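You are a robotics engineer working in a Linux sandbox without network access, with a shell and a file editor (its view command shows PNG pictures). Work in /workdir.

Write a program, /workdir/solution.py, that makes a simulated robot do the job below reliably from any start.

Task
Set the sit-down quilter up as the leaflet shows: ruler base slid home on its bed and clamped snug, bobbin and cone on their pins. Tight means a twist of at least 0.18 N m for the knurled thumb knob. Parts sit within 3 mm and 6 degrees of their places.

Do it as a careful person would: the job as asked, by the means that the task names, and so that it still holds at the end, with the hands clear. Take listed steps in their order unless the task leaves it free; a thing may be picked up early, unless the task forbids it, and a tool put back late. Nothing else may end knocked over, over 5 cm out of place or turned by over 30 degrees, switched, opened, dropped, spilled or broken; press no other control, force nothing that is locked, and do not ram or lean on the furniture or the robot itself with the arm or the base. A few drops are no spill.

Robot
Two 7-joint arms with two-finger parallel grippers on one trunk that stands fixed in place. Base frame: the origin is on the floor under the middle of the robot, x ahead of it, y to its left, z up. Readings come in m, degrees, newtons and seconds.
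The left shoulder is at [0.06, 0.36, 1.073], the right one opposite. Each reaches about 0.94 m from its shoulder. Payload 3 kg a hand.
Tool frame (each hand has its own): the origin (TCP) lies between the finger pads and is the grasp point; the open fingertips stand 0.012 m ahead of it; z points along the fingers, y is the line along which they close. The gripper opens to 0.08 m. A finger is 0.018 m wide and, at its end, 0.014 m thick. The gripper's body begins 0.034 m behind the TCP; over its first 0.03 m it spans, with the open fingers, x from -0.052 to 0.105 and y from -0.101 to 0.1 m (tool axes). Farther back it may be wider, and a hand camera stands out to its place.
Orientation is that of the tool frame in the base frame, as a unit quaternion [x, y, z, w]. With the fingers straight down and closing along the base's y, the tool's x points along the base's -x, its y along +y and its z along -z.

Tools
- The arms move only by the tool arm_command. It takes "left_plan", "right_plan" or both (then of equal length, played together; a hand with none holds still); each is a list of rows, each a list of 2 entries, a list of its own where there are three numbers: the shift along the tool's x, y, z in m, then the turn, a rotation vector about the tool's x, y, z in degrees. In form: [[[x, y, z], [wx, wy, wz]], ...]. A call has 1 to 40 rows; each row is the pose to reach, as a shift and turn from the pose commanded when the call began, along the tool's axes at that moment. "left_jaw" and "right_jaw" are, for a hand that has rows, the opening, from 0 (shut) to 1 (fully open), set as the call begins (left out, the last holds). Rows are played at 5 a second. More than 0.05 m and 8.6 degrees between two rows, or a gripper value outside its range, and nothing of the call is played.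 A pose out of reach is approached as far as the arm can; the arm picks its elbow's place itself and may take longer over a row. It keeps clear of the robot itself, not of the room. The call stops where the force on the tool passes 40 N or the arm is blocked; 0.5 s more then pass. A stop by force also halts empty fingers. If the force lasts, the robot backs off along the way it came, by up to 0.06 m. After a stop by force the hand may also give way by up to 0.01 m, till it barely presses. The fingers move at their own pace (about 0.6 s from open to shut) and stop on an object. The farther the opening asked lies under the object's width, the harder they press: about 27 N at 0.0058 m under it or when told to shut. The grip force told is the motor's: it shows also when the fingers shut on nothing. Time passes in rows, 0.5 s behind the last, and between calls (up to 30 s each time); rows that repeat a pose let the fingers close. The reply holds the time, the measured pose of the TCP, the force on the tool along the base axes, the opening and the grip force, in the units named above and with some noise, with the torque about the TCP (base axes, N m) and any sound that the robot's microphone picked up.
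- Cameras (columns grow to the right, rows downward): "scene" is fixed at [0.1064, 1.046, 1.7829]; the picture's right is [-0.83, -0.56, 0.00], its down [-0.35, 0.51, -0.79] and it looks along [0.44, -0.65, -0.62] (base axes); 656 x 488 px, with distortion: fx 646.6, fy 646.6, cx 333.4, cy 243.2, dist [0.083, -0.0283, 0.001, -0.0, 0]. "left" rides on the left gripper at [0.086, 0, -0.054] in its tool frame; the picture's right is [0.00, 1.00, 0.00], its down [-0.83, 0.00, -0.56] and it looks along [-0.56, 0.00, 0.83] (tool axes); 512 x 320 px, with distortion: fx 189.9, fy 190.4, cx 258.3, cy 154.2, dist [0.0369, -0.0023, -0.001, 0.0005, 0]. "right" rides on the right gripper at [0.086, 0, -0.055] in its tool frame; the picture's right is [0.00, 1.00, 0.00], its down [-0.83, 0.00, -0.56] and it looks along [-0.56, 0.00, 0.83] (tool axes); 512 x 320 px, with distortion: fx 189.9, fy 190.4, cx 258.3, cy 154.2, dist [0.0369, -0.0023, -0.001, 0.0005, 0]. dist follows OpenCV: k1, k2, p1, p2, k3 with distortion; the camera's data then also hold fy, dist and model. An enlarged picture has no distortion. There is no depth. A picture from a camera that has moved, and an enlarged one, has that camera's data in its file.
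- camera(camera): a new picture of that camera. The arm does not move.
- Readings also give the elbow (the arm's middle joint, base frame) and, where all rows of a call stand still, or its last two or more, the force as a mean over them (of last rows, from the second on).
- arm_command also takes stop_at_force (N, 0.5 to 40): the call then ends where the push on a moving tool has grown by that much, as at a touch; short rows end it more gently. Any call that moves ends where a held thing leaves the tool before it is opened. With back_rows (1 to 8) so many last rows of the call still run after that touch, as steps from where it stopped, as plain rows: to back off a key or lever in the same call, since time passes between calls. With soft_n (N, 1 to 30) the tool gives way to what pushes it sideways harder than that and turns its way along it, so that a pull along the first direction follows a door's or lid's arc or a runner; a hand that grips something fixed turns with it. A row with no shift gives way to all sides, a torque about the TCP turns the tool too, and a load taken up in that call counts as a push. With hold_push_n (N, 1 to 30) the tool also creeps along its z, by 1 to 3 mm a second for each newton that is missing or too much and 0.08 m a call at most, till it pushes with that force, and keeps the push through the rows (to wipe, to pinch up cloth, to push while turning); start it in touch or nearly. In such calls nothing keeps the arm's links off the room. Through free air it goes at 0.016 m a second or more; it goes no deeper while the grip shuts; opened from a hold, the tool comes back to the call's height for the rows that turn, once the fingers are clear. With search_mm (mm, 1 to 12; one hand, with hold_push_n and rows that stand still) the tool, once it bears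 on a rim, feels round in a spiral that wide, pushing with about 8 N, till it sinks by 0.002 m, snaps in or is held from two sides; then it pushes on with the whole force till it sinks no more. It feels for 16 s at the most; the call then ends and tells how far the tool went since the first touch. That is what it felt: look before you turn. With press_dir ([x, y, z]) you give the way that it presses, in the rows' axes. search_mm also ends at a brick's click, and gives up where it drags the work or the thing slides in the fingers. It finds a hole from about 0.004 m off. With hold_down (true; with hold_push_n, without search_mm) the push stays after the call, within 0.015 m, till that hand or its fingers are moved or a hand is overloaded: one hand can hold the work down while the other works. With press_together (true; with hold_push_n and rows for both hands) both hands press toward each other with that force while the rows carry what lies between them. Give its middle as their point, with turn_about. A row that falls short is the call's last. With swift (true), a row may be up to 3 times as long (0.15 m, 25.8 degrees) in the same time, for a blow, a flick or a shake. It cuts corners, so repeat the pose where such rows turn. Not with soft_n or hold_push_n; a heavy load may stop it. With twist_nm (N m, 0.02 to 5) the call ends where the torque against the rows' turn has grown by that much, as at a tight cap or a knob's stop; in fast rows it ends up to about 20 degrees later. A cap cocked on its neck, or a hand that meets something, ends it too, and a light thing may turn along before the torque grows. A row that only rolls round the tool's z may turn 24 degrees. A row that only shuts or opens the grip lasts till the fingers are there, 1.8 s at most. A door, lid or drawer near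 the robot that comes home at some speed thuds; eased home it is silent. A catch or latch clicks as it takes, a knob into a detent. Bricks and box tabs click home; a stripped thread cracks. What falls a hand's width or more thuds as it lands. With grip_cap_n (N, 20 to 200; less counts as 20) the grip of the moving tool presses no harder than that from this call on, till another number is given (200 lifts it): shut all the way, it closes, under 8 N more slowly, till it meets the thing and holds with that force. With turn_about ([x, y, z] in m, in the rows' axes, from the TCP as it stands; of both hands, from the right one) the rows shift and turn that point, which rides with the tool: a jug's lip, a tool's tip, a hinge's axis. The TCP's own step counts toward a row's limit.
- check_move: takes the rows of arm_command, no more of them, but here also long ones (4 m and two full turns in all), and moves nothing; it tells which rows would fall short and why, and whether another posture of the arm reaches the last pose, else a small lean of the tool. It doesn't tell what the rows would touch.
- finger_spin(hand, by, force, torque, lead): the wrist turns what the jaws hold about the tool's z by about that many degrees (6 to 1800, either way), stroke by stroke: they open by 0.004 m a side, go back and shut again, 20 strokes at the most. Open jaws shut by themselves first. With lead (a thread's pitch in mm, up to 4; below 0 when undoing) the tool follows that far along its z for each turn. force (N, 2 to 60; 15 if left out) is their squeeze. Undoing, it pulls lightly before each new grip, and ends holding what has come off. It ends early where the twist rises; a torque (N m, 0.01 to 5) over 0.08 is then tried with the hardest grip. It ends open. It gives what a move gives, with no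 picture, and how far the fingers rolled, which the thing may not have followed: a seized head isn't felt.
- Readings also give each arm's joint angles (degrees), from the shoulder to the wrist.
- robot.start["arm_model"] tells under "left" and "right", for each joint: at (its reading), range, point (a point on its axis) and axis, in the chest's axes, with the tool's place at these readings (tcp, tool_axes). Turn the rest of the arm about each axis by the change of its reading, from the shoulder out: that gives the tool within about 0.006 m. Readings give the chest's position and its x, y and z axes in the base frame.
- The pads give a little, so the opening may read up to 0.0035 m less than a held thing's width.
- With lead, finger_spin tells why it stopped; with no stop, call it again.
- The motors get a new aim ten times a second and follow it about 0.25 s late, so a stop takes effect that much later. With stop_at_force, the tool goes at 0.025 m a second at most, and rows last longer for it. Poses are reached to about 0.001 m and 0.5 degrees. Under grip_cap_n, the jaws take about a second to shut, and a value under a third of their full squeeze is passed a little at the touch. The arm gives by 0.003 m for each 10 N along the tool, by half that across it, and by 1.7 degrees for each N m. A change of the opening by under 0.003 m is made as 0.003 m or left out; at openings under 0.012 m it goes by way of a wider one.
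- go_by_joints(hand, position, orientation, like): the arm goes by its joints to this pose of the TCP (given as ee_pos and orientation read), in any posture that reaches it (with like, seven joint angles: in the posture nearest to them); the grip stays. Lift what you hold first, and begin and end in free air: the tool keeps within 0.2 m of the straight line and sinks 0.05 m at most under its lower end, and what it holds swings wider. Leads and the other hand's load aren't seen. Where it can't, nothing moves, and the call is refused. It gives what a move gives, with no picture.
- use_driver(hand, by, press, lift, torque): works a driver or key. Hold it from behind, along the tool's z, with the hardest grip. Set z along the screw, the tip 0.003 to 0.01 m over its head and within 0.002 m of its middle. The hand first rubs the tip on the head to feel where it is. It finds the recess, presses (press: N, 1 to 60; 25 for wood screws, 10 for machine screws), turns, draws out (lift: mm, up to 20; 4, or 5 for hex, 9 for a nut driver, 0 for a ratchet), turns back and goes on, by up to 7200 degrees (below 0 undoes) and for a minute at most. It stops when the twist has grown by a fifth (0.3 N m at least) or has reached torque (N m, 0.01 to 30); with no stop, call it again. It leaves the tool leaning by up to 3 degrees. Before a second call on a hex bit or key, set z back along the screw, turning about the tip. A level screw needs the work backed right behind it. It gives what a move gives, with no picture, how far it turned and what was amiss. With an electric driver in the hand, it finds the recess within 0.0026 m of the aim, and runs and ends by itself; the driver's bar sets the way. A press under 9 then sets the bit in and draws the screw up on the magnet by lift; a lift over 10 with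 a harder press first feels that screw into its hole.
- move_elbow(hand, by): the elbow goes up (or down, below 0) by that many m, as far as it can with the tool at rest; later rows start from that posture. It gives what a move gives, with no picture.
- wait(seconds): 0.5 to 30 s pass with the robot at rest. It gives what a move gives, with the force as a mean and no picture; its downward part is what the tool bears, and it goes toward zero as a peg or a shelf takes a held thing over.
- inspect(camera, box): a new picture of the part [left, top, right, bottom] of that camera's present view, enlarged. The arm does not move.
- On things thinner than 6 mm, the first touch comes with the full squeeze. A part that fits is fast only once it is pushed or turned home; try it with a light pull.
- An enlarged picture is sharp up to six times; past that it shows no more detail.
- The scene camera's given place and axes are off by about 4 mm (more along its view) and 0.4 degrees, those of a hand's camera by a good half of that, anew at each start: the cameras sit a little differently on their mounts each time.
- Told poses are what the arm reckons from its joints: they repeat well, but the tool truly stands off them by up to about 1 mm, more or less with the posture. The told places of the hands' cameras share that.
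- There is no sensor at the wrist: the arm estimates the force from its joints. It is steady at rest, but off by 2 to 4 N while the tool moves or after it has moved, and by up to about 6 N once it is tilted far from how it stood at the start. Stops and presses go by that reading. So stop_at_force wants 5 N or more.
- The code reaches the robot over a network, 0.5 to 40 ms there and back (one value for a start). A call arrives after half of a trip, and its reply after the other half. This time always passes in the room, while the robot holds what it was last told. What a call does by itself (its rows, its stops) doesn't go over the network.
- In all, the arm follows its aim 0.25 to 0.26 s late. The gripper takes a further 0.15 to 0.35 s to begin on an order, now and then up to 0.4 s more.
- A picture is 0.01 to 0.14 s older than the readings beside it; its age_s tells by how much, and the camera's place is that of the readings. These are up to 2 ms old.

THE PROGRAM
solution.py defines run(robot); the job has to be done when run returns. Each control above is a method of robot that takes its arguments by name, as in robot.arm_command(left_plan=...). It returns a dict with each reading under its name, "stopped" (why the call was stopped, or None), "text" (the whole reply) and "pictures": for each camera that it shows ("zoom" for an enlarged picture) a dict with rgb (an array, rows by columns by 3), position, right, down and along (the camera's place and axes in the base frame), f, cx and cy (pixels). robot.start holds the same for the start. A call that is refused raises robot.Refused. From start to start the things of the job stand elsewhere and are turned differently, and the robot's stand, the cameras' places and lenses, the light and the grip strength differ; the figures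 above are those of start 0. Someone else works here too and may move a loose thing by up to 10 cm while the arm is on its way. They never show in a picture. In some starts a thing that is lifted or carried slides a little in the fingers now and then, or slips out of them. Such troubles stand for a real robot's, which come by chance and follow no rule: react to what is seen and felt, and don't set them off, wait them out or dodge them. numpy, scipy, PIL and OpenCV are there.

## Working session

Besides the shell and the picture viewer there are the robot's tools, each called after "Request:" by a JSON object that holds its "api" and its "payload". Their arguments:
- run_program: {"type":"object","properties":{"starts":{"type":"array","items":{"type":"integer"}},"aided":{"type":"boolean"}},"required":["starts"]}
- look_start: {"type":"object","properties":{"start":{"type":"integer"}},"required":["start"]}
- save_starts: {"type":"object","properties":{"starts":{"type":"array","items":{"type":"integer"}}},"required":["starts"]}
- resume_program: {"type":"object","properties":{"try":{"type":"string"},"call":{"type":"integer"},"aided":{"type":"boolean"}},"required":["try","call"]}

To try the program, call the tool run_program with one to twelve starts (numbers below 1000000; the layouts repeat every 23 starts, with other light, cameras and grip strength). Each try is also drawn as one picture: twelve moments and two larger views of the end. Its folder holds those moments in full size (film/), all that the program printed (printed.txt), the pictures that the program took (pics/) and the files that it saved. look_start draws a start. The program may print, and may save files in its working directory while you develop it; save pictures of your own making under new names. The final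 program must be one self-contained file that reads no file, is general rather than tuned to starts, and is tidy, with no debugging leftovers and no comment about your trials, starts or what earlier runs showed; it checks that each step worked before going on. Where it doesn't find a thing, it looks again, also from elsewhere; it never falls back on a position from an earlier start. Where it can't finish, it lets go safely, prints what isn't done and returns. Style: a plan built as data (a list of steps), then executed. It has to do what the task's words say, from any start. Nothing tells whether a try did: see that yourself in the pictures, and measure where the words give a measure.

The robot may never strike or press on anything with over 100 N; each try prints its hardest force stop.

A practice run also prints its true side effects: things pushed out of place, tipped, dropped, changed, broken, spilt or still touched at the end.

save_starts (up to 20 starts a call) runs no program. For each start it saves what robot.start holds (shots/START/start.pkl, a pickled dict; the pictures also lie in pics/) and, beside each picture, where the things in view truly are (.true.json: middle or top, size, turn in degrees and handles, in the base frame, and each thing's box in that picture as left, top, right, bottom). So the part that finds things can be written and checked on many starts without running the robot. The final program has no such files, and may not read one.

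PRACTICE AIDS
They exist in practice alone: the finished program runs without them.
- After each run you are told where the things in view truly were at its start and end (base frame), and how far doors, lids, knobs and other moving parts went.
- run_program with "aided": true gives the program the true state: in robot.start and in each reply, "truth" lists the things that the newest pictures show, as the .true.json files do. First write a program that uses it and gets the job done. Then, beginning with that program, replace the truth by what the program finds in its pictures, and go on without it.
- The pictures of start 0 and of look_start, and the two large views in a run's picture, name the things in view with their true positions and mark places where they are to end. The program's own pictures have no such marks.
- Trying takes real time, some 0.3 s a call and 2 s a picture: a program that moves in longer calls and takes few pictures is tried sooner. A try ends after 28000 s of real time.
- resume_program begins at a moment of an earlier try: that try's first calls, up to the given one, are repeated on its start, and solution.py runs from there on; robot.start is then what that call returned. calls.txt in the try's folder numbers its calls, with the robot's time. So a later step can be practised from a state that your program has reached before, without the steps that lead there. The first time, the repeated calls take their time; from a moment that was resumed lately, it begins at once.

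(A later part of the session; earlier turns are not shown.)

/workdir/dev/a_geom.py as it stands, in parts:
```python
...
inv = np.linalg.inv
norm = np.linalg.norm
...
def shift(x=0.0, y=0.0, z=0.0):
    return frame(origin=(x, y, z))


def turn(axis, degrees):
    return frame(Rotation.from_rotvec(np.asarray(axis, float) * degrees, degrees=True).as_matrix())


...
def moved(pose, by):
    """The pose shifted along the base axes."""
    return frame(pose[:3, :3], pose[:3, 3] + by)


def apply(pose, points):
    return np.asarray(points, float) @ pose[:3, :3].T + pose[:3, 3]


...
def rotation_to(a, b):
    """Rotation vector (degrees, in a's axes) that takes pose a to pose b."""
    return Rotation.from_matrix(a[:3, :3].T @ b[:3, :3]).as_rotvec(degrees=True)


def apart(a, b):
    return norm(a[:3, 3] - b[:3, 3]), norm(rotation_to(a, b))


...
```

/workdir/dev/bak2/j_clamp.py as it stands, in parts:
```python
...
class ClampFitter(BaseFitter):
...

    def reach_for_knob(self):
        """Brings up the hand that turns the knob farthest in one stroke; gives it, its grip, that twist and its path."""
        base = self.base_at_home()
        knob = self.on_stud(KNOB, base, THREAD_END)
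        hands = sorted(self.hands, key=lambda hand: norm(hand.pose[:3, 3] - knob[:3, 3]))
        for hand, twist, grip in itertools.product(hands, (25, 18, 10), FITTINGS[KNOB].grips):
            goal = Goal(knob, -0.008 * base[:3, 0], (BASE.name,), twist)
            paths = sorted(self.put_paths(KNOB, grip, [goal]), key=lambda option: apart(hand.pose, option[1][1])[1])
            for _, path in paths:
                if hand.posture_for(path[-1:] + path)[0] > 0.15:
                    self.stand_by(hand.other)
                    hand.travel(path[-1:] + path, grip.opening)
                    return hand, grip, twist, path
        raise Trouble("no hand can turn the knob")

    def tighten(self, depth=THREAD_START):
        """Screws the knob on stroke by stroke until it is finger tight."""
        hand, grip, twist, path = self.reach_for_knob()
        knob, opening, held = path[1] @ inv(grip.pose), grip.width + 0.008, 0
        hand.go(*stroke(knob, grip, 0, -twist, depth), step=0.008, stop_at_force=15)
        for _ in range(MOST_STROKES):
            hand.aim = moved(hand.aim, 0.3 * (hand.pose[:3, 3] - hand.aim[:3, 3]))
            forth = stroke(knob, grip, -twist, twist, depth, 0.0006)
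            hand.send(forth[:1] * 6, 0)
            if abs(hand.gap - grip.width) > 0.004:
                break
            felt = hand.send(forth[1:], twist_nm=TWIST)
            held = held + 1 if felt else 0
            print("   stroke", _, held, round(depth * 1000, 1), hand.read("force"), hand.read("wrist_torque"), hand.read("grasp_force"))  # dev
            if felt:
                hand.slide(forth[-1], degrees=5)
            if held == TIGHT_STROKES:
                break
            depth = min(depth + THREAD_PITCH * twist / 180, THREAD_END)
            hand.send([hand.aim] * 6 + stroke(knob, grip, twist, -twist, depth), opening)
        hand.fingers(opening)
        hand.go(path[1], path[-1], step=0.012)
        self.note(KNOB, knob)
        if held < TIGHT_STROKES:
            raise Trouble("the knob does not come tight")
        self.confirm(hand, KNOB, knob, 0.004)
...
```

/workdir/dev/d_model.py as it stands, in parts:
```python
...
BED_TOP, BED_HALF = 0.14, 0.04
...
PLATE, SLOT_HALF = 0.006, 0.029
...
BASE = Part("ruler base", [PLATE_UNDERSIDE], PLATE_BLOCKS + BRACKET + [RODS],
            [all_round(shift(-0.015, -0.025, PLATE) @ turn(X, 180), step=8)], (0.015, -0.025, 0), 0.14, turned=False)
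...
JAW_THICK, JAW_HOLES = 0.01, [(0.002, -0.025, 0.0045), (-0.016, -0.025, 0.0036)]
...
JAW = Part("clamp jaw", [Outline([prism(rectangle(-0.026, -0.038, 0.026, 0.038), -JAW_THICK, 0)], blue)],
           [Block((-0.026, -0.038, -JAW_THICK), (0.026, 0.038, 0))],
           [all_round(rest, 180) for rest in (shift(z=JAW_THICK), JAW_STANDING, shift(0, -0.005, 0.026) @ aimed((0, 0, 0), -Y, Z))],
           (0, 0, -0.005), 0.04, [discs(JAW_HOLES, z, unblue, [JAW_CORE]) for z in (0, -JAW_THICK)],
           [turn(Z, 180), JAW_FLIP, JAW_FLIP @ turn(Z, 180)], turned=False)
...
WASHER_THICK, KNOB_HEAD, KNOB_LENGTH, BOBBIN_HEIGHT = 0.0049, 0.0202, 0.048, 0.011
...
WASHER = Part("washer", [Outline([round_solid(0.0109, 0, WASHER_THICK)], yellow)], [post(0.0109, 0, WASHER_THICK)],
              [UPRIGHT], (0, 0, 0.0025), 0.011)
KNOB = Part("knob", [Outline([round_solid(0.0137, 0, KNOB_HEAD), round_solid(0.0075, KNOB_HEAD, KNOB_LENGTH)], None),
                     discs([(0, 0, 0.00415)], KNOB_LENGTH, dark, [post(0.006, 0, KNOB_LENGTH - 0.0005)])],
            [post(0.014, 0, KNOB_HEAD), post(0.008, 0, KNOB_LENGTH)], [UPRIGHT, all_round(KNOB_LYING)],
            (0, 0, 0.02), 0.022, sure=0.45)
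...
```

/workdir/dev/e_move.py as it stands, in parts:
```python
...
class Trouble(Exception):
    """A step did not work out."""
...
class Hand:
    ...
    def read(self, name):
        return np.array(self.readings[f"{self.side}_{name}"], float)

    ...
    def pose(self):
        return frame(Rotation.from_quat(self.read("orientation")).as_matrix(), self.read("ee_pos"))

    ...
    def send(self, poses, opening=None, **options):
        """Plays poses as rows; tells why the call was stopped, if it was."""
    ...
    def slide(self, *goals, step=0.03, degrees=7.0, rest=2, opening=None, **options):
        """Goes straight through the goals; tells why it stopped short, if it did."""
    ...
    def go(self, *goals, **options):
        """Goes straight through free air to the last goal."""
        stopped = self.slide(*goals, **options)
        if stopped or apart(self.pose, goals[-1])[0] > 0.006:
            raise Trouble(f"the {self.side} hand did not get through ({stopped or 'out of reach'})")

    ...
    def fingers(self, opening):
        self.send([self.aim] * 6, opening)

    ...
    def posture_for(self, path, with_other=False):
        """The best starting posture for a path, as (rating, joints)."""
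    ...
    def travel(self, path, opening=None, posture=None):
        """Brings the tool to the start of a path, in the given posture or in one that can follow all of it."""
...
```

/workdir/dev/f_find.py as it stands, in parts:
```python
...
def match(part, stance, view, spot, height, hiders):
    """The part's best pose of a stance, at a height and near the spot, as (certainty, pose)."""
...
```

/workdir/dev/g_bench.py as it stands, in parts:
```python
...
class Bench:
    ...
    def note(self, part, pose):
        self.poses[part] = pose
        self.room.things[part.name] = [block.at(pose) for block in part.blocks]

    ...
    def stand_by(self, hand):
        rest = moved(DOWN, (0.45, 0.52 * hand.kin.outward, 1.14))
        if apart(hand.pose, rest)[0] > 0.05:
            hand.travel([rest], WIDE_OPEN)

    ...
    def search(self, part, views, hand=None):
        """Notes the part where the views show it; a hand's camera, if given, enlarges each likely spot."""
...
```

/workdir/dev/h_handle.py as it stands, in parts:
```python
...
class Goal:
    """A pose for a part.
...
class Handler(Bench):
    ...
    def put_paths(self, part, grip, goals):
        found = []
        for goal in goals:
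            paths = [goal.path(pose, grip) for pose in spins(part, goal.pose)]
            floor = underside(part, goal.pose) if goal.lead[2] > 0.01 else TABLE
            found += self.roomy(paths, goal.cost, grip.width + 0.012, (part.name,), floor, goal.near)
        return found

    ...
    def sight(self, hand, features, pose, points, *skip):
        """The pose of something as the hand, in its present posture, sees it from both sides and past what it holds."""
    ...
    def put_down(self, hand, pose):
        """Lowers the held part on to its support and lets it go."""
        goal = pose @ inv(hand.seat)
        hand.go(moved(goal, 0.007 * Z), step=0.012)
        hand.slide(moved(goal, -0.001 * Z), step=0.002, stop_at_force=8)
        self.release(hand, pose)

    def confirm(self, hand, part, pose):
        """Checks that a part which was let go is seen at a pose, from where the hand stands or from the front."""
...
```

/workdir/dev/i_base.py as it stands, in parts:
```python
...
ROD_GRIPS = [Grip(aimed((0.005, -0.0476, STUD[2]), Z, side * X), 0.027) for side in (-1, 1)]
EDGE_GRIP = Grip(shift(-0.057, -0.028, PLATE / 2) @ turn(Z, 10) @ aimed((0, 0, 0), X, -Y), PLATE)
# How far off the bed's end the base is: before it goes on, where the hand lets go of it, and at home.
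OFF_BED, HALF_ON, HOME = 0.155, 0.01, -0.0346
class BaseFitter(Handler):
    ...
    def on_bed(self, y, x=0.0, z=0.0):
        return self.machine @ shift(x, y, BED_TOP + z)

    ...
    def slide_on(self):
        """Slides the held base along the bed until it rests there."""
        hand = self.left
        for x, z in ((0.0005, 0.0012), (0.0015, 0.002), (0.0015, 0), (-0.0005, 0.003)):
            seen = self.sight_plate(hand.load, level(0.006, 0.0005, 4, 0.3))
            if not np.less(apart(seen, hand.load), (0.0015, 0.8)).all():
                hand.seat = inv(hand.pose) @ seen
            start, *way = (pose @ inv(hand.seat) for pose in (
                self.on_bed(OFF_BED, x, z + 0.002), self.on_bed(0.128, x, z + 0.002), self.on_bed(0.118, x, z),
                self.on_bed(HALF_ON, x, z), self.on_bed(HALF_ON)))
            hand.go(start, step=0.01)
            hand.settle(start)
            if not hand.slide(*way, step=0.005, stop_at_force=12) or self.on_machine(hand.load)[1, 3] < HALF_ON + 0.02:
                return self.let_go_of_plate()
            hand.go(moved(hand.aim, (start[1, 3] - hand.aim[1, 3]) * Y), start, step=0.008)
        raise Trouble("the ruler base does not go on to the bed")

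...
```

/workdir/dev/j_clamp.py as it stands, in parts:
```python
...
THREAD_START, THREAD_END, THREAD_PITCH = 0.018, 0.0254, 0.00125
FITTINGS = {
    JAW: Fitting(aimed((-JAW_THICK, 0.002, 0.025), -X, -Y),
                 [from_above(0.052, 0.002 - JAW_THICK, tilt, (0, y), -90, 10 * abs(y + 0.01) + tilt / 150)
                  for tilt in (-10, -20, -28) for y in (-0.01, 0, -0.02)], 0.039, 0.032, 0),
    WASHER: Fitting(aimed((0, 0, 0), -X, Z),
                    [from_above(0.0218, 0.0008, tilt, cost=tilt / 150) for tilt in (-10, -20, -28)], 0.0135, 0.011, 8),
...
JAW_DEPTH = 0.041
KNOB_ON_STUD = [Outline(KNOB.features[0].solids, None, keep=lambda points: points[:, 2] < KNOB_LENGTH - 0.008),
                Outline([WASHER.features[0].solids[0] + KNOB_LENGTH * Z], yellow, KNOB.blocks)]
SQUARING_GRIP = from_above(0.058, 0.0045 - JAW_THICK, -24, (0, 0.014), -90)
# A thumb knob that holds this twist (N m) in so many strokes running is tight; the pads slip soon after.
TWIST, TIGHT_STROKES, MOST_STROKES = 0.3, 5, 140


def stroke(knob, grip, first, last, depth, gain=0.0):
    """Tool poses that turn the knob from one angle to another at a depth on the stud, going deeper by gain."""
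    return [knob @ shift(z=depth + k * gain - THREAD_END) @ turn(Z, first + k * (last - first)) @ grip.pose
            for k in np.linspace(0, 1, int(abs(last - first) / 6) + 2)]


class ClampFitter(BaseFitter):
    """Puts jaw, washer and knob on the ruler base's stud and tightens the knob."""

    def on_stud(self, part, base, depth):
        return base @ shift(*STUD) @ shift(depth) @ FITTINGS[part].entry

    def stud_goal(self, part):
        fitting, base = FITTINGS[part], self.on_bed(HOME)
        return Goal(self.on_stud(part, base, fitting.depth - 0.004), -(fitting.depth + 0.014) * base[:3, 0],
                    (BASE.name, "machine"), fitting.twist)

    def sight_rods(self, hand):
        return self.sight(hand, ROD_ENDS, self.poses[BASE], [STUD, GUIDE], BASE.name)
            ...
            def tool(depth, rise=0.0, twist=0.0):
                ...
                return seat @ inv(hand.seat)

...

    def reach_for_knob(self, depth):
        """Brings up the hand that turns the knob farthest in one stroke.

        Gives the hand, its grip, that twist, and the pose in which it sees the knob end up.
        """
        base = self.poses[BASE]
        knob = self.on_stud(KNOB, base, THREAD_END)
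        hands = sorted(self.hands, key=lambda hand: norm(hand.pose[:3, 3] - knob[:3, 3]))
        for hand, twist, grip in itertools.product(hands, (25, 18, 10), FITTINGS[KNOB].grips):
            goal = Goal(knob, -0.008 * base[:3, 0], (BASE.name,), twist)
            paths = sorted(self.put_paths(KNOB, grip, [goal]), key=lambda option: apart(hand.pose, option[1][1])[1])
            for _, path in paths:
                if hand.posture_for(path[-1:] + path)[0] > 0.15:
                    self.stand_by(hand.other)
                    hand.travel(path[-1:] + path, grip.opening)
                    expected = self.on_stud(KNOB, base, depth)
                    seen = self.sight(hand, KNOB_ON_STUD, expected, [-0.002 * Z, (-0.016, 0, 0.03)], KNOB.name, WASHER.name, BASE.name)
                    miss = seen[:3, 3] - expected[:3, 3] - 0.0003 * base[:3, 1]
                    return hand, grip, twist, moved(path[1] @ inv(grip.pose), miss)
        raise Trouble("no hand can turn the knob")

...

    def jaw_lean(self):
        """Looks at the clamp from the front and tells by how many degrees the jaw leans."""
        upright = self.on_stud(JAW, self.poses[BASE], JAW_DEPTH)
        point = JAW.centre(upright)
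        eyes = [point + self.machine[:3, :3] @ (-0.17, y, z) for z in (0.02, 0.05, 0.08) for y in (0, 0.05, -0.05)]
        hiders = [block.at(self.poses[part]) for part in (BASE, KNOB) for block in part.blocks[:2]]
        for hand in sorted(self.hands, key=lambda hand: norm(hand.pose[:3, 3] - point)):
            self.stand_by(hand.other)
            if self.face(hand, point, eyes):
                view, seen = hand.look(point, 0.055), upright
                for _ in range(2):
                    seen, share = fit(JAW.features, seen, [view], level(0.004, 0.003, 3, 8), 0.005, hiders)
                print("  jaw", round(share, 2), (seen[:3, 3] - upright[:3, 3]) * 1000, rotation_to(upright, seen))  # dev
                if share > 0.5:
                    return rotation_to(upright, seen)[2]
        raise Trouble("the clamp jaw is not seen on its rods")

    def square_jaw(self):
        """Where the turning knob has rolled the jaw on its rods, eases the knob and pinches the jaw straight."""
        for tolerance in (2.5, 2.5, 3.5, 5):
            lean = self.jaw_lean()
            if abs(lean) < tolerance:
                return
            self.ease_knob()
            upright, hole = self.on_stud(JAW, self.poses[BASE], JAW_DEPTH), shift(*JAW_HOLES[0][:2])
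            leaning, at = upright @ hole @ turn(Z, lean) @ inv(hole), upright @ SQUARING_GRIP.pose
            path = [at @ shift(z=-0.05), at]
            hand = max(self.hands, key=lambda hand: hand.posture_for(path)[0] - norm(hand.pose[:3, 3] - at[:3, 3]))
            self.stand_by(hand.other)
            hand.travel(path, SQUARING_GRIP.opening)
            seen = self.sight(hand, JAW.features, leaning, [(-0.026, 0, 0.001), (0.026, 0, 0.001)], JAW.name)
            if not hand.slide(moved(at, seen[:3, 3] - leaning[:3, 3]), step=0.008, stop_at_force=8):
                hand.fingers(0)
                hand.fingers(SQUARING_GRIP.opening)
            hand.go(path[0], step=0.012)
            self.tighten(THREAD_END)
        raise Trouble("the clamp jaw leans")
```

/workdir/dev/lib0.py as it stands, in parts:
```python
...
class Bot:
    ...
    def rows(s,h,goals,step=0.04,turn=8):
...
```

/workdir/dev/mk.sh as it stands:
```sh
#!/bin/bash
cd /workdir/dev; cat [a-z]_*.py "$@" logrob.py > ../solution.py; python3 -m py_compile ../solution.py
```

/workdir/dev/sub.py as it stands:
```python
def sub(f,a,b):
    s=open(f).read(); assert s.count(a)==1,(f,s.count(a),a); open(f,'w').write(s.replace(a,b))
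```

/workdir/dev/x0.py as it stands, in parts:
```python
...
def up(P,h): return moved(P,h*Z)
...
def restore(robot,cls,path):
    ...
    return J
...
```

```bash
cd /workdir/dev; cat > z5.py <<'E'
def run(robot):
    J = restore(robot, Job, '047_start0/step8')
    def ease(by):
        hand, grip, twist, knob = J.reach_for_knob(THREAD_END)
        start, back = hand.aim, stroke(knob, grip, by / 2, -by / 2, THREAD_END)
        hand.go(knob @ grip.pose, back[0], step=0.008, stop_at_force=15)
        hand.send(back[:1] * 6 + back, 0)
        hand.fingers(grip.width + 0.008)
        hand.go(knob @ grip.pose, start, step=0.012)
    def tight(n):
        hand, grip, twist, knob = J.reach_for_knob(THREAD_END)
        start, forth = hand.aim, stroke(knob, grip, -twist, twist, THREAD_END)
        hand.go(knob @ grip.pose, forth[0], step=0.008, stop_at_force=15)
        for _ in range(n):
            hand.send(forth[:1] * 6 + forth, 0)
            hand.send(forth[-1:] * 6 + forth[::-1], grip.width + 0.008)
        hand.go(knob @ grip.pose, start, step=0.012)
    def pinch(lean):
        self = J
        upright, hole = self.on_stud(JAW, self.poses[BASE], JAW_DEPTH), shift(*JAW_HOLES[0][:2])
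        leaning, at = upright @ hole @ turn(Z, lean) @ inv(hole), upright @ SQUARING_GRIP.pose
        path = [at @ shift(z=-0.05), at]
        hand = max(self.hands, key=lambda hand: hand.posture_for(path)[0] - norm(hand.pose[:3, 3] - at[:3, 3]))
        self.stand_by(hand.other)
        hand.travel(path, SQUARING_GRIP.opening)
        seen = self.sight(hand, JAW.features, leaning, [(-0.026, 0, 0.001), (0.026, 0, 0.001)], JAW.name)
        if not hand.slide(moved(at, seen[:3, 3] - leaning[:3, 3]), step=0.008, stop_at_force=8):
            hand.fingers(0)
            hand.fingers(SQUARING_GRIP.opening)
        hand.go(path[0], step=0.012)
    lean = -5.3
    for by in (25, 12, 12, 12, 25):
        ease(by); pinch(lean)
        lean = J.jaw_lean(); print('LEAN after ease', by, lean)
        if abs(lean) < 1.5: break
    tight(3)
    print('LEAN tight', J.jaw_lean())
    ease(50); ease(50)
    print('LEAN eased', J.jaw_lean())
    tight(4)
    print('LEAN tight', J.jaw_lean())
E
./mk.sh x0.py z5.py
```

```text
(no output)
```

Request:
{"api": "resume_program", "payload": {"try": "047_start0", "call": 503}}

```text
start 0: the program ran to its end; ended at 1150 s after 113 calls; force stops 0; side effects: none; picture: runs/049_start0/film.png
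truly, at the start (base frame, m): slotted ruler base middle [0.759, 0.491, 0.783], turned 82.0 degrees; clamp jaw middle [0.649, 0.255, 0.761], turned -62.0 degrees; thrust washer middle [0.68, 0.195, 0.758], turned -62.0 degrees; brass bobbin middle [0.618, 0.018, 0.745], turned -83.0 degrees; quilting thread cone middle [0.682, -0.239, 0.79], turned 164.0 degrees; knurled thumb knob middle [0.704, 0.149, 0.772], turned -62.0 degrees
truly, at the end (base frame, m): slotted ruler base middle [0.842, 0.157, 0.842], turned -90.0 degrees; clamp jaw middle [0.784, 0.128, 0.836], turned -90.0 degrees; thrust washer middle [0.776, 0.128, 0.811], turned 90.0 degrees; brass bobbin middle [0.618, 0.018, 0.745], turned -83.0 degrees; knurled thumb knob middle [0.749, 0.128, 0.812], turned -90.0 degrees; small ribbed board middle [0.675, 0.206, 0.75], turned -62.0 degrees; leaflet middle [1.07, 0.375, 0.873], turned -82.0 degrees
cpu 20 <run_path>.Trouble: the clamp jaw is not seen on its rods
```

```bash
cd /workdir; grep "LEAN\|  jaw\|heard\|sight\|jaw': 0.0" runs/049_start0/trace.txt | cut -c1-130
```

```text
  sight 2 0.66 [-0.3  1.1 -1.6] [-0.03 -0.   -0.  ]
[12] arm l12 t987 [0.7347,0.1202,0.8138] F[0.4,0.5,-1.1] M[0.08,-0.13,-0.23] g0.0271/27.1 q[-2,48,19,95,-123,11,-51] {'left_jaw': 
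  sight 2 0.99 [-0.3  1.7 -1.7] [ 0.   -0.02 -0.  ]
[23] arm l6 t1005 [0.7696,0.1216,0.8508] F[-0.87,-1.86,0.54] M[-0.19,-0.52,-0.08] g0.0519/27.1 q[5,44,16,98,-143,35,-36] {'left_ja
  jaw 0.94 [ 4.6474  4.6995 -0.184 ] [ 0.2438 -1.2068 -3.8855]
LEAN after ease 25 -3.8854803863601597
  sight 2 0.68 [-0.2  5.5 -0.8] [ 0.01 -0.   -0.  ]
[47] arm l10 t1044 [0.7356,0.1239,0.8149] F[0.4,-0.4,-1.0] M[0.12,-0.18,0.06] g0.0271/27.3 q[0,46,17,97,-115,15,-60] {'left_jaw': 
  sight 2 1.0 [-0.1  5.1 -2.7] [ 0. -0. -0.]
[58] arm l6 t1061 [0.7703,0.1251,0.8495] F[0.12,-1.6,-0.82] M[-0.22,-0.59,0.15] g0.0519/26.6 q[5,44,17,98,-144,36,-35] {'left_jaw'
  jaw 0.92 [ 5.0575  8.6968 -0.405 ] [ 0.2775 -1.4201 -3.1074]
LEAN after ease 12 -3.107360547890179
  sight 2 0.67 [-1.1  8.5  0.4] [ 0. -0. -0.]
[82] arm l10 t1101 [0.7344,0.1267,0.816] F[-0.6,0.1,-1.5] M[-0.03,-0.34,0.05] g0.0271/27.3 q[1,46,16,97,-116,14,-58] {'left_jaw': 
  sight 2 0.98 [-0.4  7.6 -1.4] [ 0.   -0.02 -0.  ]
[93] arm l6 t1119 [0.7701,0.1273,0.8505] F[0.27,-1.02,-1.4] M[-0.23,-0.45,0.06] g0.0517/27.3 q[4,44,18,98,-144,36,-35] {'left_jaw'
  jaw 0.37 [ 0.2389  0.7921 -1.0274] [-1.8256  0.0513 -1.7685]
  jaw 0.35 [ 0.1479 -0.7514 -1.2325] [-0.4228 -0.3975 -2.138 ]
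    lean = J.jaw_lean(); print('LEAN after ease', by, lean)
```

```bash
cd /workdir/dev; cat > z5.py <<'E'
def run(robot):
    J = restore(robot, Job, '047_start0/step8')
    def tight(n):
        hand, grip, twist, knob = J.reach_for_knob(THREAD_END)
        start, forth = hand.aim, stroke(knob, grip, -twist, twist, THREAD_END)
        hand.go(knob @ grip.pose, forth[0], step=0.008, stop_at_force=15)
        for _ in range(n):
            hand.send(forth[:1] * 6 + forth, 0)
            hand.send(forth[-1:] * 6 + forth[::-1], grip.width + 0.008)
        hand.go(knob @ grip.pose, start, step=0.012)
    def pinch(lean):
        self = J
        upright, hole = self.on_stud(JAW, self.poses[BASE], JAW_DEPTH), shift(*JAW_HOLES[0][:2])
        rolled = lambda a: upright @ hole @ turn(Z, a) @ inv(hole)
        leaning = rolled(lean); at = leaning @ SQUARING_GRIP.pose
        path = [at @ shift(z=-0.05), at]
        hand = max(self.hands, key=lambda hand: hand.posture_for(path)[0] - norm(hand.pose[:3, 3] - at[:3, 3]))
        self.stand_by(hand.other)
        hand.travel(path, SQUARING_GRIP.opening)
        seen = self.sight(hand, JAW.features, leaning, [(-0.026, 0, 0.001), (0.026, 0, 0.001)], JAW.name)
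        miss = seen[:3, 3] - leaning[:3, 3]
        if not hand.slide(moved(at, miss), step=0.008, stop_at_force=8):
            hand.fingers(0)
            for a in np.linspace(lean, -np.sign(lean) * 1.0, 4)[1:]:
                goal = moved(rolled(a) @ SQUARING_GRIP.pose, miss)
                hand.send([goal] * 2); print('ROLL', a, rotation_to(goal, hand.pose), hand.pose[:3, 3] - goal[:3, 3]); hand.aim = goal
            hand.fingers(SQUARING_GRIP.opening)
        hand.go(hand.aim @ shift(z=-0.05), step=0.012)
    lean = -5.3
    for by in range(3):
        pinch(lean)
        lean = J.jaw_lean(); print('LEAN after', lean)
        if abs(lean) < 1.5: break
    tight(4)
    print('LEAN tight', J.jaw_lean())
E
./mk.sh x0.py z5.py
```

```text
(no output)
```

Request:
{"api": "resume_program", "payload": {"try": "047_start0", "call": 503}}

```text
start 0: the program ran to its end; ended at 1067 s after 52 calls; force stops 0; side effects: none; picture: runs/050_start0/film.png
truly, at the start (base frame, m): slotted ruler base middle [0.759, 0.491, 0.783], turned 82.0 degrees; clamp jaw middle [0.649, 0.255, 0.761], turned -62.0 degrees; thrust washer middle [0.68, 0.195, 0.758], turned -62.0 degrees; brass bobbin middle [0.618, 0.018, 0.745], turned -83.0 degrees; quilting thread cone middle [0.682, -0.239, 0.79], turned 164.0 degrees; knurled thumb knob middle [0.704, 0.149, 0.772], turned -62.0 degrees
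truly, at the end (base frame, m): slotted ruler base middle [0.842, 0.151, 0.842], turned -90.0 degrees; clamp jaw middle [0.784, 0.122, 0.836], turned -90.0 degrees; thrust washer middle [0.776, 0.121, 0.811], turned 90.0 degrees; brass bobbin middle [0.618, 0.018, 0.745], turned -83.0 degrees; quilting thread cone middle [0.682, -0.239, 0.79], turned 164.0 degrees; knurled thumb knob middle [0.749, 0.121, 0.812], turned -90.0 degrees; small ribbed board middle [0.675, 0.206, 0.75], turned -62.0 degrees; black plug middle [0.658, -0.542, 0.747], turned 90.0 degrees; black plug middle [0.658, -0.458, 0.747], turned 90.0 degrees
cpu 7 LEAN tight -0.11664877297711512
```

```bash
cd /workdir; grep -B1 "LEAN\|heard\|ROLL" runs/050_start0/trace.txt | cut -c1-130
```

```text
[10] arm l2 t981 [0.7703,0.119,0.8497] F[-0.3,-3.6,-0.6] M[0.12,-0.27,0.04] g0.0515/26.7 q[24,44,-5,96,-139,30,-29]  
ROLL -3.1999999999999997 [0.0116 0.2412 0.8367] [ 0.0001  0.0008 -0.0005]
[11] arm l2 t982 [0.7703,0.1206,0.85] F[-0.3,-1.3,-1.2] M[0.15,-0.35,-0.04] g0.0515/27.1 q[23,44,-4,96,-141,29,-26]  
ROLL -1.0999999999999996 [-0.0857  0.2371  0.6388] [ 0.0001  0.0009 -0.0002]
[12] arm l2 t983 [0.7702,0.1221,0.8501] F[-0.2,-2.6,-2.3] M[0.06,-0.54,-0.02] g0.0515/27.1 q[22,44,-3,96,-143,29,-23]  
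ROLL 1.0 [-0.0862  0.1706  0.5021] [-0.     0.001 -0.   ]
--
  jaw 0.89 [ 4.8254  4.471  -0.3409] [-0.2428 -1.3486  0.0258]
LEAN after 0.02575313096392103
--
  jaw 0.85 [ 4.9158  4.3685 -0.2794] [-0.2708 -0.7312 -0.1166]
LEAN tight -0.11664877297711512
```

```bash
cd /workdir/dev; cat > t68.py <<'E'
import re,sys,numpy as np
for run in sys.argv[1:]:
    T=open(f'/workdir/runs/{run}/trace.txt').read().split('\n'); rows=[]; prev=None; g=None; pend=None
    for l in T:
        m=re.match(r'\[(\d+)\] arm \w(\d+) t\d+ \[(.*?)\] F\[(.*?)\] M\[(.*?)\] g(\S+)/(\S+) q',l)
        if m:
            M=float(m.group(5).split(',')[0]); F=[float(x) for x in m.group(4).split(',')]
            if pend is not None: rows[-1][4]=M; pend=None
            if 'twist_nm' in l:
                r=re.search(r'in row (\d+)',l); rows.append([prev,M,int(r.group(1)) if r else 0,float(m.group(7)),np.nan,*F,float(m.group(6))*1000]); pend=1 if r else None
            prev=M
        if l.startswith('  jaw ') and rows: break
    R=np.array(rows); n=np.arange(len(R))
    print(run,len(R),'grip',R[:,3].mean().round(1))
    for tag,s in (('loose',(n<42)&(R[:,2]==0)),('loose stop',(n<42)&(R[:,2]>0)),('tight free',(n>43)&(R[:,2]==0)),('tight stop',(n>43)&(R[:,2]>0))):
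        if s.sum(): print('  ',tag,s.sum(),np.round(R[s].mean(0),2),R[s,1].std().round(2))
E
python3 t68.py 047_start3 047_start0 046_start2 046_start0 2>&1 | grep -v Warn; grep -h -m1 "jaw': 0.0" ../runs/04[3-7]_start*/trace.txt | sed 's/.* g\([0-9.]*\/[0-9.]*\).*/\1/' | tr '\n' ' '; ls -d ../runs/04[3-7]_start* | tr '\n' ' '
```

```text
047_start3 319 grip 20.0
   loose 40 [-2.000e-02  5.000e-02  0.000e+00  1.994e+01        nan -1.270e+00
  1.200e+00  8.300e-01  2.703e+01] 0.09
   loose stop 2 [ 0.24 -0.06  4.   20.05  0.1  -2.55  3.4   1.9  27.  ] 0.18
   tight free 166 [-0.15 -0.2   0.   19.99   nan -3.    0.75  1.16 27.17] 0.15
   tight stop 109 [-2.000e-02 -1.000e-02  3.830e+00  1.997e+01 -2.100e-01 -1.280e+00
  2.520e+00  7.000e-01  2.709e+01] 0.15
047_start0 48 grip 27.0
   loose 41 [-0.15 -0.13  0.   26.96   nan -0.16  0.7  -0.98 27.07] 0.08
   loose stop 1 [ 0.   -0.12  4.   27.   -0.22  0.6   0.4   0.3  27.1 ] 0.0
   tight stop 4 [-0.15 -0.18  2.75 27.05 -0.26  1.15  1.05 -0.88 27.1 ] 0.14
046_start2 48 grip 38.0
   loose 38 [ 1.000e-02 -2.000e-02  0.000e+00  3.808e+01        nan  1.250e+00
 -1.340e+00  4.500e-01  2.688e+01] 0.1
   loose stop 4 [ 1.600e-01 -4.000e-02  6.250e+00  3.770e+01 -1.000e-02  1.930e+00
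 -2.280e+00 -5.000e-02  2.688e+01] 0.04
   tight stop 4 [ 0.04  0.28  2.   37.78 -0.19  0.92 -4.18  0.25 26.92] 0.18
046_start0 48 grip 27.0
   loose 42 [-0.18 -0.12  0.   27.01   nan -0.58  0.15 -1.13 27.09] 0.07
   tight stop 4 [-0.1  -0.26  2.   26.78 -0.36  2.78 -0.35 -1.52 27.15] 0.28
0.0198/23.1 0.0203/20.5 0.015/19.7 0.0203/20.4 0.0148/19.9 0.0145/27.2 0.0198/23.1 0.0148/38.2 0.0145/27.1 0.0198/22.5 0.0203/20.4 ../runs/043_start10 ../runs/043_start3 ../runs/043_start8 ../runs/044_start3 ../runs/045_start3 ../runs/045_start8 ../runs/046_start0 ../runs/046_start10 ../runs/046_start2 ../runs/047_start0 ../runs/047_start10 ../runs/047_start3 
```

```bash
cd /workdir/dev; cat > z5.py <<'E'
def run(robot):
    J = restore(robot, Job, '047_start0/step8')
    hand, grip, twist, knob = J.reach_for_knob(THREAD_END)
    axis = knob[:3, 2]; opening = grip.width + 0.008
    def lag():
        f = lambda P: -np.degrees(Rotation.from_matrix(P[:3, :3] @ hand.aim[:3, :3].T).as_rotvec() @ axis)
        return [f(hand.pose), f(hand.kin.tool(hand.joints)[0]), -hand.read('wrist_torque') @ axis]
    start, forth = hand.aim, stroke(knob, grip, -twist, twist, THREAD_END)
    hand.go(knob @ grip.pose, forth[0], step=0.008, stop_at_force=15)
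    for tag, cap, jaw, n in (('dry', 20, opening, 8), ('cap20', 20, 0, 12), ('full', 200, 0, 8)):
        R = []
        for _ in range(n):
            hand.send(forth[:1] * 7, jaw, grip_cap_n=cap); a = lag()
            hand.send(forth[1:]); b = lag(); g = hand.read('grasp_force')
            hand.send(forth[-1:] * 5, opening); c = lag()
            hand.send(forth[-2::-1])
            R.append(a + b + c); print('LAG', tag, np.round(R[-1], 2), g)
        print('MEAN', tag, np.round(np.mean(R, 0), 2), np.round(np.std(R, 0), 2))
    hand.go(knob @ grip.pose, start, step=0.012)
E
./mk.sh x0.py z5.py
```

```text
(no output)
```

Request:
{"api": "resume_program", "payload": {"try": "047_start0", "call": 503}}

```text
start 0: the program ran to its end; ended at 1237 s after 124 calls; force stops 0; side effects: none; picture: runs/051_start0/film.png
truly, at the start (base frame, m): slotted ruler base middle [0.759, 0.491, 0.783], turned 82.0 degrees; clamp jaw middle [0.649, 0.255, 0.761], turned -62.0 degrees; thrust washer middle [0.68, 0.195, 0.758], turned -62.0 degrees; brass bobbin middle [0.618, 0.018, 0.745], turned -83.0 degrees; quilting thread cone middle [0.682, -0.239, 0.79], turned 164.0 degrees; knurled thumb knob middle [0.704, 0.149, 0.772], turned -62.0 degrees
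truly, at the end (base frame, m): slotted ruler base middle [0.842, 0.149, 0.842], turned -90.0 degrees; clamp jaw middle [0.784, 0.118, 0.836], turned -90.0 degrees; thrust washer middle [0.776, 0.119, 0.811], turned 90.0 degrees; brass bobbin middle [0.618, 0.018, 0.745], turned -83.0 degrees; quilting thread cone middle [0.682, -0.239, 0.79], turned 164.0 degrees; knurled thumb knob middle [0.75, 0.119, 0.812], turned -90.0 degrees; small ribbed board middle [0.675, 0.206, 0.75], turned -62.0 degrees; leaflet middle [1.07, 0.375, 0.873], turned -82.0 degrees; black plug middle [0.658, -0.542, 0.747], turned 90.0 degrees; black plug middle [0.658, -0.458, 0.747], turned 90.0 degrees
cpu 4 [124] arm l10 t1237 [0.7063,0.1186,0.8468] F[1.12,0.09,-2.62] M[-0.02,-0.3,-0.13] g0.0359/0.0 q[26,38,-11,103,-105,7,-58]
```

```bash
cd /workdir; grep "LAG\|heard\|MEAN" runs/051_start0/trace.txt | cut -c1-150
```

```text
LAG dry [-0.24 -0.22  0.26 -0.08 -0.21  0.05 -0.04  0.01  0.17] 0.2
LAG dry [-0.15 -0.23  0.36  0.04  0.    0.15  0.04  0.07  0.15] 0.1
LAG dry [-0.08  0.05  0.16  0.12  0.2   0.15  0.24  0.29  0.1 ] 0.1
LAG dry [-0.1  -0.01  0.16  0.2   0.11  0.1   0.08  0.05  0.01] 0.0
LAG dry [ 0.04  0.01  0.22 -0.09 -0.14 -0.   -0.04 -0.02 -0.  ] 0.1
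LAG dry [-0.11 -0.09  0.14  0.01 -0.03  0.05  0.06  0.05  0.05] 0.0
LAG dry [-0.3  -0.32  0.27 -0.16 -0.19 -0.01 -0.05  0.02 -0.05] 0.1
LAG dry [-0.02 -0.03  0.07 -0.16 -0.03  0.07 -0.   -0.04  0.09] 0.1
MEAN dry [-0.12 -0.11  0.2  -0.01 -0.04  0.07  0.03  0.05  0.06] [0.1  0.13 0.09 0.12 0.14 0.06 0.09 0.1  0.07]
LAG cap20 [0.2  0.2  0.55 0.13 0.09 0.31 0.05 0.09 0.15] 16.3
LAG cap20 [-0.02 -0.13  0.28  0.13  0.17  0.19  0.13  0.17  0.07] 16.1
LAG cap20 [0.12 0.14 0.3  0.11 0.12 0.15 0.11 0.05 0.21] 16.6
LAG cap20 [-0.01 -0.01  0.34  0.13  0.07  0.24  0.13  0.08  0.14] 16.2
LAG cap20 [0.09 0.08 0.33 0.06 0.05 0.37 0.06 0.05 0.19] 16.8
LAG cap20 [-0.05 -0.04  0.37  0.33  0.27  0.17  0.33  0.22  0.12] 16.3
LAG cap20 [-0.17 -0.12  0.46 -0.14 -0.22  0.29 -0.14 -0.13  0.19] 16.5
LAG cap20 [-0.05 -0.08  0.25  0.13  0.08  0.13  0.13  0.08 -0.  ] 16.4
LAG cap20 [0.05 0.08 0.16 0.11 0.06 0.2  0.11 0.06 0.07] 15.9
LAG cap20 [-0.1   0.    0.45  0.16  0.15  0.17  0.07  0.06 -0.03] 16.3
LAG cap20 [-0.26 -0.24  0.12 -0.02  0.04  0.17 -0.02  0.05  0.03] 16.5
LAG cap20 [-0.1  -0.15  0.18  0.28  0.24  0.25  0.22  0.2   0.13] 16.4
MEAN cap20 [-0.02 -0.02  0.32  0.12  0.09  0.22  0.1   0.08  0.11] [0.12 0.12 0.12 0.12 0.12 0.07 0.11 0.09 0.07]
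LAG full [-0.1  -0.16  0.1   0.38  0.35  0.32  0.01  0.04  0.08] 27.0
LAG full [ 0.11  0.11  0.2   0.47  0.42  0.15 -0.04 -0.06 -0.04] 27.0
LAG full [0.05 0.01 0.24 0.58 0.52 0.37 0.16 0.09 0.18] 26.7
LAG full [-0.01 -0.03  0.54  0.54  0.59  0.34 -0.25 -0.21  0.08] 27.3
LAG full [-0.13 -0.15  0.32  0.28  0.33  0.24 -0.13 -0.15  0.02] 26.9
LAG full [-0.24 -0.28  0.18  0.54  0.47  0.46  0.11  0.12  0.16] 27.5
LAG full [-0.02 -0.01 -0.    0.28  0.48  0.29 -0.03 -0.09  0.04] 26.8
LAG full [ 0.08  0.04  0.14  0.54  0.56  0.34 -0.23 -0.26  0.05] 26.7
MEAN full [-0.03 -0.06  0.21  0.45  0.46  0.31 -0.05 -0.07  0.07] [0.11 0.12 0.15 0.11 0.09 0.09 0.14 0.13 0.07]
```

```bash
cd /workdir/dev; mkdir -p bak3; cp [a-z]_*.py bak3/; python3 - <<'E'
from sub import sub
s=open('j_clamp.py').read()
i=s.index('    def reach_for_knob'); j=s.index('    def jaw_lean'); k=s.index('    def square_jaw')
new1='''    def reach_for_knob(self):
        """Brings up the hand that turns the knob farthest in one stroke.

        Gives the hand, its grip, that twist, and the pose in which it sees the knob end up.
        """
        base = self.poses[BASE]
        knob = self.on_stud(KNOB, base, THREAD_END)
        hands = sorted(self.hands, key=lambda hand: norm(hand.pose[:3, 3] - knob[:3, 3]))
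        for hand, twist, grip in itertools.product(hands, (25, 18, 10), FITTINGS[KNOB].grips):
            goal = Goal(knob, -0.008 * base[:3, 0], (BASE.name,), twist)
            paths = sorted(self.put_paths(KNOB, grip, [goal]), key=lambda option: apart(hand.pose, option[1][1])[1])
            for _, path in paths:
                if hand.posture_for(path[-1:] + path)[0] > 0.15:
                    self.stand_by(hand.other)
                    hand.travel(path[-1:] + path, grip.opening)
                    expected = self.on_stud(KNOB, base, self.knob_depth)
                    seen = self.sight(hand, KNOB_ON_STUD, expected, [-0.002 * Z, (-0.016, 0, 0.03)],
                                      KNOB.name, WASHER.name, BASE.name)
                    miss = seen[:3, 3] - expected[:3, 3] - 0.0003 * base[:3, 1]
                    return hand, grip, twist, moved(path[1] @ inv(grip.pose), miss)
        raise Trouble("no hand can turn the knob")

    def turn_knob(self, hand, grip, twist, knob, idle=False):
        """Makes one stroke and goes back; gives the twist against it, as the wrist's torque and its give show it."""
        opening, axis = grip.width + 0.008, knob[:3, 2]
        forth = stroke(knob, grip, -twist, twist, self.knob_depth, 0.0006)
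        hand.aim = moved(hand.aim, 0.3 * (hand.pose[:3, 3] - hand.aim[:3, 3]))
        hand.send(forth[:1] * 5 + forth, opening if idle else 0)
        give = hand.pose[:3, :3] @ rotation_to(hand.pose, forth[-1]) @ axis
        felt = (give / WRIST_GIVE - hand.read("wrist_torque") @ axis) / 2
        gripped = abs(hand.gap - grip.width) < 0.004
        print("   stroke", int(idle), round(self.knob_depth * 1000, 1), round(felt, 2), round(give, 2), hand.read("force"), hand.read("grasp_force"))  # dev
        if gripped:
            self.knob_depth = min(self.knob_depth + THREAD_PITCH * twist / 180, THREAD_END)
        hand.send([hand.aim] * 5 + stroke(knob, grip, twist, -twist, self.knob_depth), opening)
        if not (gripped or idle):
            raise Trouble("the knob is not between the fingers")
        return felt

    def tighten(self):
        """Screws the knob down, then goes on until it holds against the hardest grip."""
        hand, grip, twist, knob = hold = self.reach_for_knob()
        start, felt = hand.aim, []
        hand.go(*stroke(knob, grip, 0, -twist, self.knob_depth), step=0.008, stop_at_force=15)
        while self.knob_depth < THREAD_END:
            self.turn_knob(*hold)
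        idle = np.mean([self.turn_knob(*hold, idle=True) for _ in range(FELT_STROKES)])
        tight = False
        while not tight and len(felt) < 3 * FELT_STROKES:
            felt.append(self.turn_knob(*hold) - idle)
            tight = len(felt) >= FELT_STROKES and np.mean(felt[-FELT_STROKES:]) > LASTING_TWIST
        print("  TWIST", np.round(felt, 2), round(np.mean(felt[-FELT_STROKES:]), 2), round(idle, 2))  # dev
        hand.go(knob @ grip.pose, start, step=0.012)
        if not tight:
            raise Trouble("the knob does not come tight")
        self.confirm(hand, KNOB, knob)
        for part, depth in ((JAW, JAW_DEPTH), (WASHER, THREAD_END + WASHER_THICK), (KNOB, THREAD_END)):
            self.note(part, self.on_stud(part, self.poses[BASE], depth))

'''
new2='''    def roll_jaw(self, lean):
        """Takes the leaning jaw by its edges and rolls it upright about the stud."""
        upright, hole = self.on_stud(JAW, self.poses[BASE], JAW_DEPTH), shift(*JAW_HOLES[0][:2])
        leaning, rolled = (upright @ hole @ turn(Z, angle) @ inv(hole) for angle in (lean, -0.15 * lean))
        at, end = leaning @ SQUARING_GRIP.pose, rolled @ SQUARING_GRIP.pose
        path = [at @ shift(z=-0.05), at, end]
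        hand = max(self.hands, key=lambda hand: hand.posture_for(path)[0] - norm(hand.pose[:3, 3] - at[:3, 3]))
        self.stand_by(hand.other)
        hand.travel(path, SQUARING_GRIP.opening)
        seen = self.sight(hand, JAW.features, leaning, [(-0.026, 0, 0.001), (0.026, 0, 0.001)], JAW.name)
        miss = seen[:3, 3] - leaning[:3, 3]
        if not hand.slide(moved(at, miss), step=0.008, stop_at_force=8):
            hand.fingers(0)
            hand.slide(moved(end, miss), degrees=1, rest=4)
            hand.fingers(SQUARING_GRIP.opening)
        hand.go(hand.aim @ shift(z=-0.05), step=0.012)

    def square_jaw(self):
        """Where the turning knob has rolled the jaw on its rods, sets it straight and makes sure of the knob again."""
        lean = self.jaw_lean()
        for tolerance in (2.5, 3.5):
            if abs(lean) > tolerance:
                self.roll_jaw(lean)
                self.tighten()
                lean = self.jaw_lean()
        if abs(lean) > 6:
            raise Trouble("the clamp jaw leans")
'''
open('j_clamp.py','w').write(s[:i]+new1+s[j:k]+new2)
sub('j_clamp.py','''# A thumb knob that holds this twist (N m) in so many strokes running is tight; the pads slip soon after.
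TWIST, TIGHT_STROKES, MOST_STROKES = 0.3, 5, 140
''','''# Once the pads slip on the tight knob, at least this much of their twist (N m) lasts after a stroke has ended.
LASTING_TWIST, FELT_STROKES = 0.11, 6
WRIST_GIVE = 1.7  # degrees for each N m
''')
sub('j_clamp.py','''    """Puts jaw, washer and knob on the ruler base's stud and tightens the knob."""
''','''    """Puts jaw, washer and knob on the ruler base's stud and tightens the knob."""

    knob_depth = THREAD_START
''')
sub('j_clamp.py','abs(last - first) / 6) + 2','abs(last - first) / 7) + 2')
sub('i_base.py','''            start, *way = (pose @ inv(hand.seat) for pose in (
                self.on_bed(OFF_BED, x, z + 0.002), self.on_bed(0.128, x, z + 0.002), self.on_bed(0.118, x, z),
                self.on_bed(HALF_ON, x, z), self.on_bed(HALF_ON)))
''','''            fingertip = apply(inv(hand.seat), 0.012 * Z)
            end = HALF_ON if fingertip[0] < -BED_HALF - 0.0035 else 0.012 - fingertip[1]
            print("  fingertip", fingertip, end)  # dev
            start, *way = (pose @ inv(hand.seat) for pose in (
                self.on_bed(OFF_BED, x, z + 0.002), self.on_bed(0.128, x, z + 0.002), self.on_bed(0.118, x, z),
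                self.on_bed(end, x, z), self.on_bed(end)))
''')
sub('i_base.py','[1, 3] < HALF_ON + 0.02:','[1, 3] < HALF_ON + 0.035:')
sub('h_handle.py','hand.slide(moved(goal, -0.001 * Z), step=0.002, stop_at_force=8)','hand.slide(moved(goal, -0.001 * Z), step=0.002, stop_at_force=15 if hand.part is BASE else 8)')
E
grep -n "def rotation_to" -A6 a_geom.py; grep -n "def pinpoint" -A22 c_vis.py; cat f_find.py; grep -h "^  plate" ../runs/04*/trace.txt | awk '$NF+0>100 && $(NF-1)+0>100' | cut -c1-110 | head -30
```

```text
73:def rotation_to(a, b):
74-    """Rotation vector (degrees, in a's axes) that takes pose a to pose b."""
75-    return Rotation.from_matrix(a[:3, :3].T @ b[:3, :3]).as_rotvec(degrees=True)
76-
77-
78-def apart(a, b):
79-    return norm(a[:3, 3] - b[:3, 3]), norm(rotation_to(a, b))
314:def pinpoint(features, pose, views, hiders):
315-    """Like fit, for a small and shiny thing that may be some millimetres off in any direction."""
316-    starts = [scan(features, views, [pose], grid((-0.007, 0.007, 0.0006), (-0.008, 0.008, 0.0006), (z, z + 0.001, 0.0005)),
317-                   0.0005, hiders)[1] for z in np.arange(-0.0058, 0.005, 0.0015)]
318-    fits = [fit(features, start, views, level(0.001, 0.001, 0.2), 0.001, [block.at(start @ inv(pose)) for block in hiders])
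319-            for start in starts]
320-    return max(fits, key=lambda found: found[1])
321-
322-
323-def grid(*ranges):
324-    """All combinations of (first, last, step) along x, y and z."""
325-    return np.array(list(itertools.product(*(np.arange(a, b + 1e-9, step) for a, b, step in ranges))))
326-
327-
328-def camera_pose(picture):
329-    return frame(Rotation.from_matrix(np.c_[picture["right"], picture["down"], picture["along"]]).as_matrix(),
330-                 picture["position"])


# ---------------------------------------------------------------- finding things

def likely_spots(part, views, spots, hiders, count):
    """Where, on a grid (rows, columns, 3) of spots, the pictures show a patch of the part's tint and size."""
    tint, cell = part.features[0].tint, norm(spots[0, 0] - spots[0, 1])
    best = np.zeros(spots.shape[:2])
    for view in views:
        seen = view.shows(spots, hiders)
        if seen.any():
            strength = view.sample(tint or busy, 0.7, view.project(spots))
            patch, around = (ndimage.gaussian_filter(strength * seen, k * part.radius / cell)
                             / (ndimage.gaussian_filter(1.0 * seen, k * part.radius / cell) + 1e-6) for k in (0.4, 1.2))
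            best = np.maximum(best, seen * (patch - np.maximum(around, np.median(strength[seen]))))
    peaks = np.argwhere((best == ndimage.maximum_filter(best, int(1.5 * part.radius / cell))) & (best > 0.004))
    return [spots[tuple(peak)] for peak in sorted(peaks, key=lambda peak: -best[tuple(peak)])[:count]]


def sharpest(views, point, hiders):
    """The views that show a point best, one for each place of a camera."""
    chosen = []
    for view in sorted(views, key=lambda view: norm(view.eye - point) / view.f):
        if view.shows(point, hiders, 12) and all(norm(view.eye - other.eye) > 0.01 for other in chosen):
            chosen.append(view)
    return chosen


def evidence(features, pose, views, width, hiders=()):
    """How well (up to 1) the tints inside and outside of the outlines agree with the pose."""
    return scan(features, views, [pose], np.zeros((1, 3)), width, hiders)[0]


def match(part, stance, view, spot, height, hiders):
    """The part's best pose of a stance, at a height and near the spot, as (certainty, pose)."""
    spread, step = 0.5 * part.radius + 0.006, 0.0015 + 0.045 * part.radius
    offsets = grid((-spread, spread, step), (-spread, spread, step), (0, 0, 1))
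    features = part.features if stance is UPRIGHT else part.features[:1]
    z = height + part.centre(stance[0])[2]
    x, y, _ = view.eye + (spot - view.eye) * (z - view.eye[2]) / (spot[2] - view.eye[2])
    score, pose = scan(features, [view], [shift(x, y, height) @ rest for rest in stance], offsets, 0.75 * step, hiders)
    if score < 0.2:
        return 0.0, None
    pose, share = fit(features, pose, [view], level(0.01, 0.0002, 6 if len(stance) > 1 else 0), 1.2 * step, hiders)
    pose = max([pose] + [pose @ twin for twin in part.twins],
               key=lambda pose: evidence(part.marks, pose, [view], 0.002, hiders))
    tints = min(evidence([feature], pose, [view], 0.6 * step, hiders) for feature in features)
    in_sight = len(visible_edges(features[0], pose, view, 2, hiders)[0]) / max(len(features[0].edges(pose, view, 2)[0]), 1)
    return share * tints * min(in_sight / 0.6, 1), pose
  plate 0.94 [-1.847  -3.0594 -0.4068] [ 0.0058  0.2752 -0.0734] [ -1.0714 149.8516 142.7709]
  plate 0.91 [-1.5411 -2.9304 -0.1734] [-0.0431  0.095   0.6716] [ -1.1566 150.8855 142.4664]
  plate 0.94 [-0.8341 -0.3463 -0.0622] [-0.0491  0.0178  1.0629] [ -0.85   154.6538 143.1114]
  plate 0.95 [-0.2314 -2.557  -0.179 ] [-0.0227  0.12   -0.2203] [  1.0076 149.2403 142.2887]
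  plate 0.91 [-3.4124 -3.0141 -0.1725] [-0.0308  0.0833  0.3438] [ -1.9305 151.3222 142.6808]
  plate 0.92 [ 0.62   -1.8299  0.0868] [-0.008  -0.0581 -1.7381] [  3.2837 153.3728 145.2023]
  plate 0.94 [-5.3568 -4.8995 -0.8166] [-0.0526  0.5164  1.0012] [ -2.838  148.2187 142.9391]
  plate 0.92 [ 0.4112 -0.7642 -0.2203] [ 0.0032  0.1609 -1.0766] [  1.0461 154.1186 143.0843]
  plate 0.93 [ 1.0055 -1.1182 -0.285 ] [-0.0052  0.2035 -1.2397] [  3.716  153.2413 144.0552]
```

```bash
cd /workdir/dev; python3 - <<'E'
from sub import sub
sub('i_base.py','shift(-0.057, -0.028, PLATE / 2)','shift(-0.059, -0.028, PLATE / 2)')
E
./mk.sh x0.py; df -h /workdir | tail -1; du -sh ../runs
```

```text
/dev/vda        252G  3.6G   78G   5% /
2.1G	../runs
```

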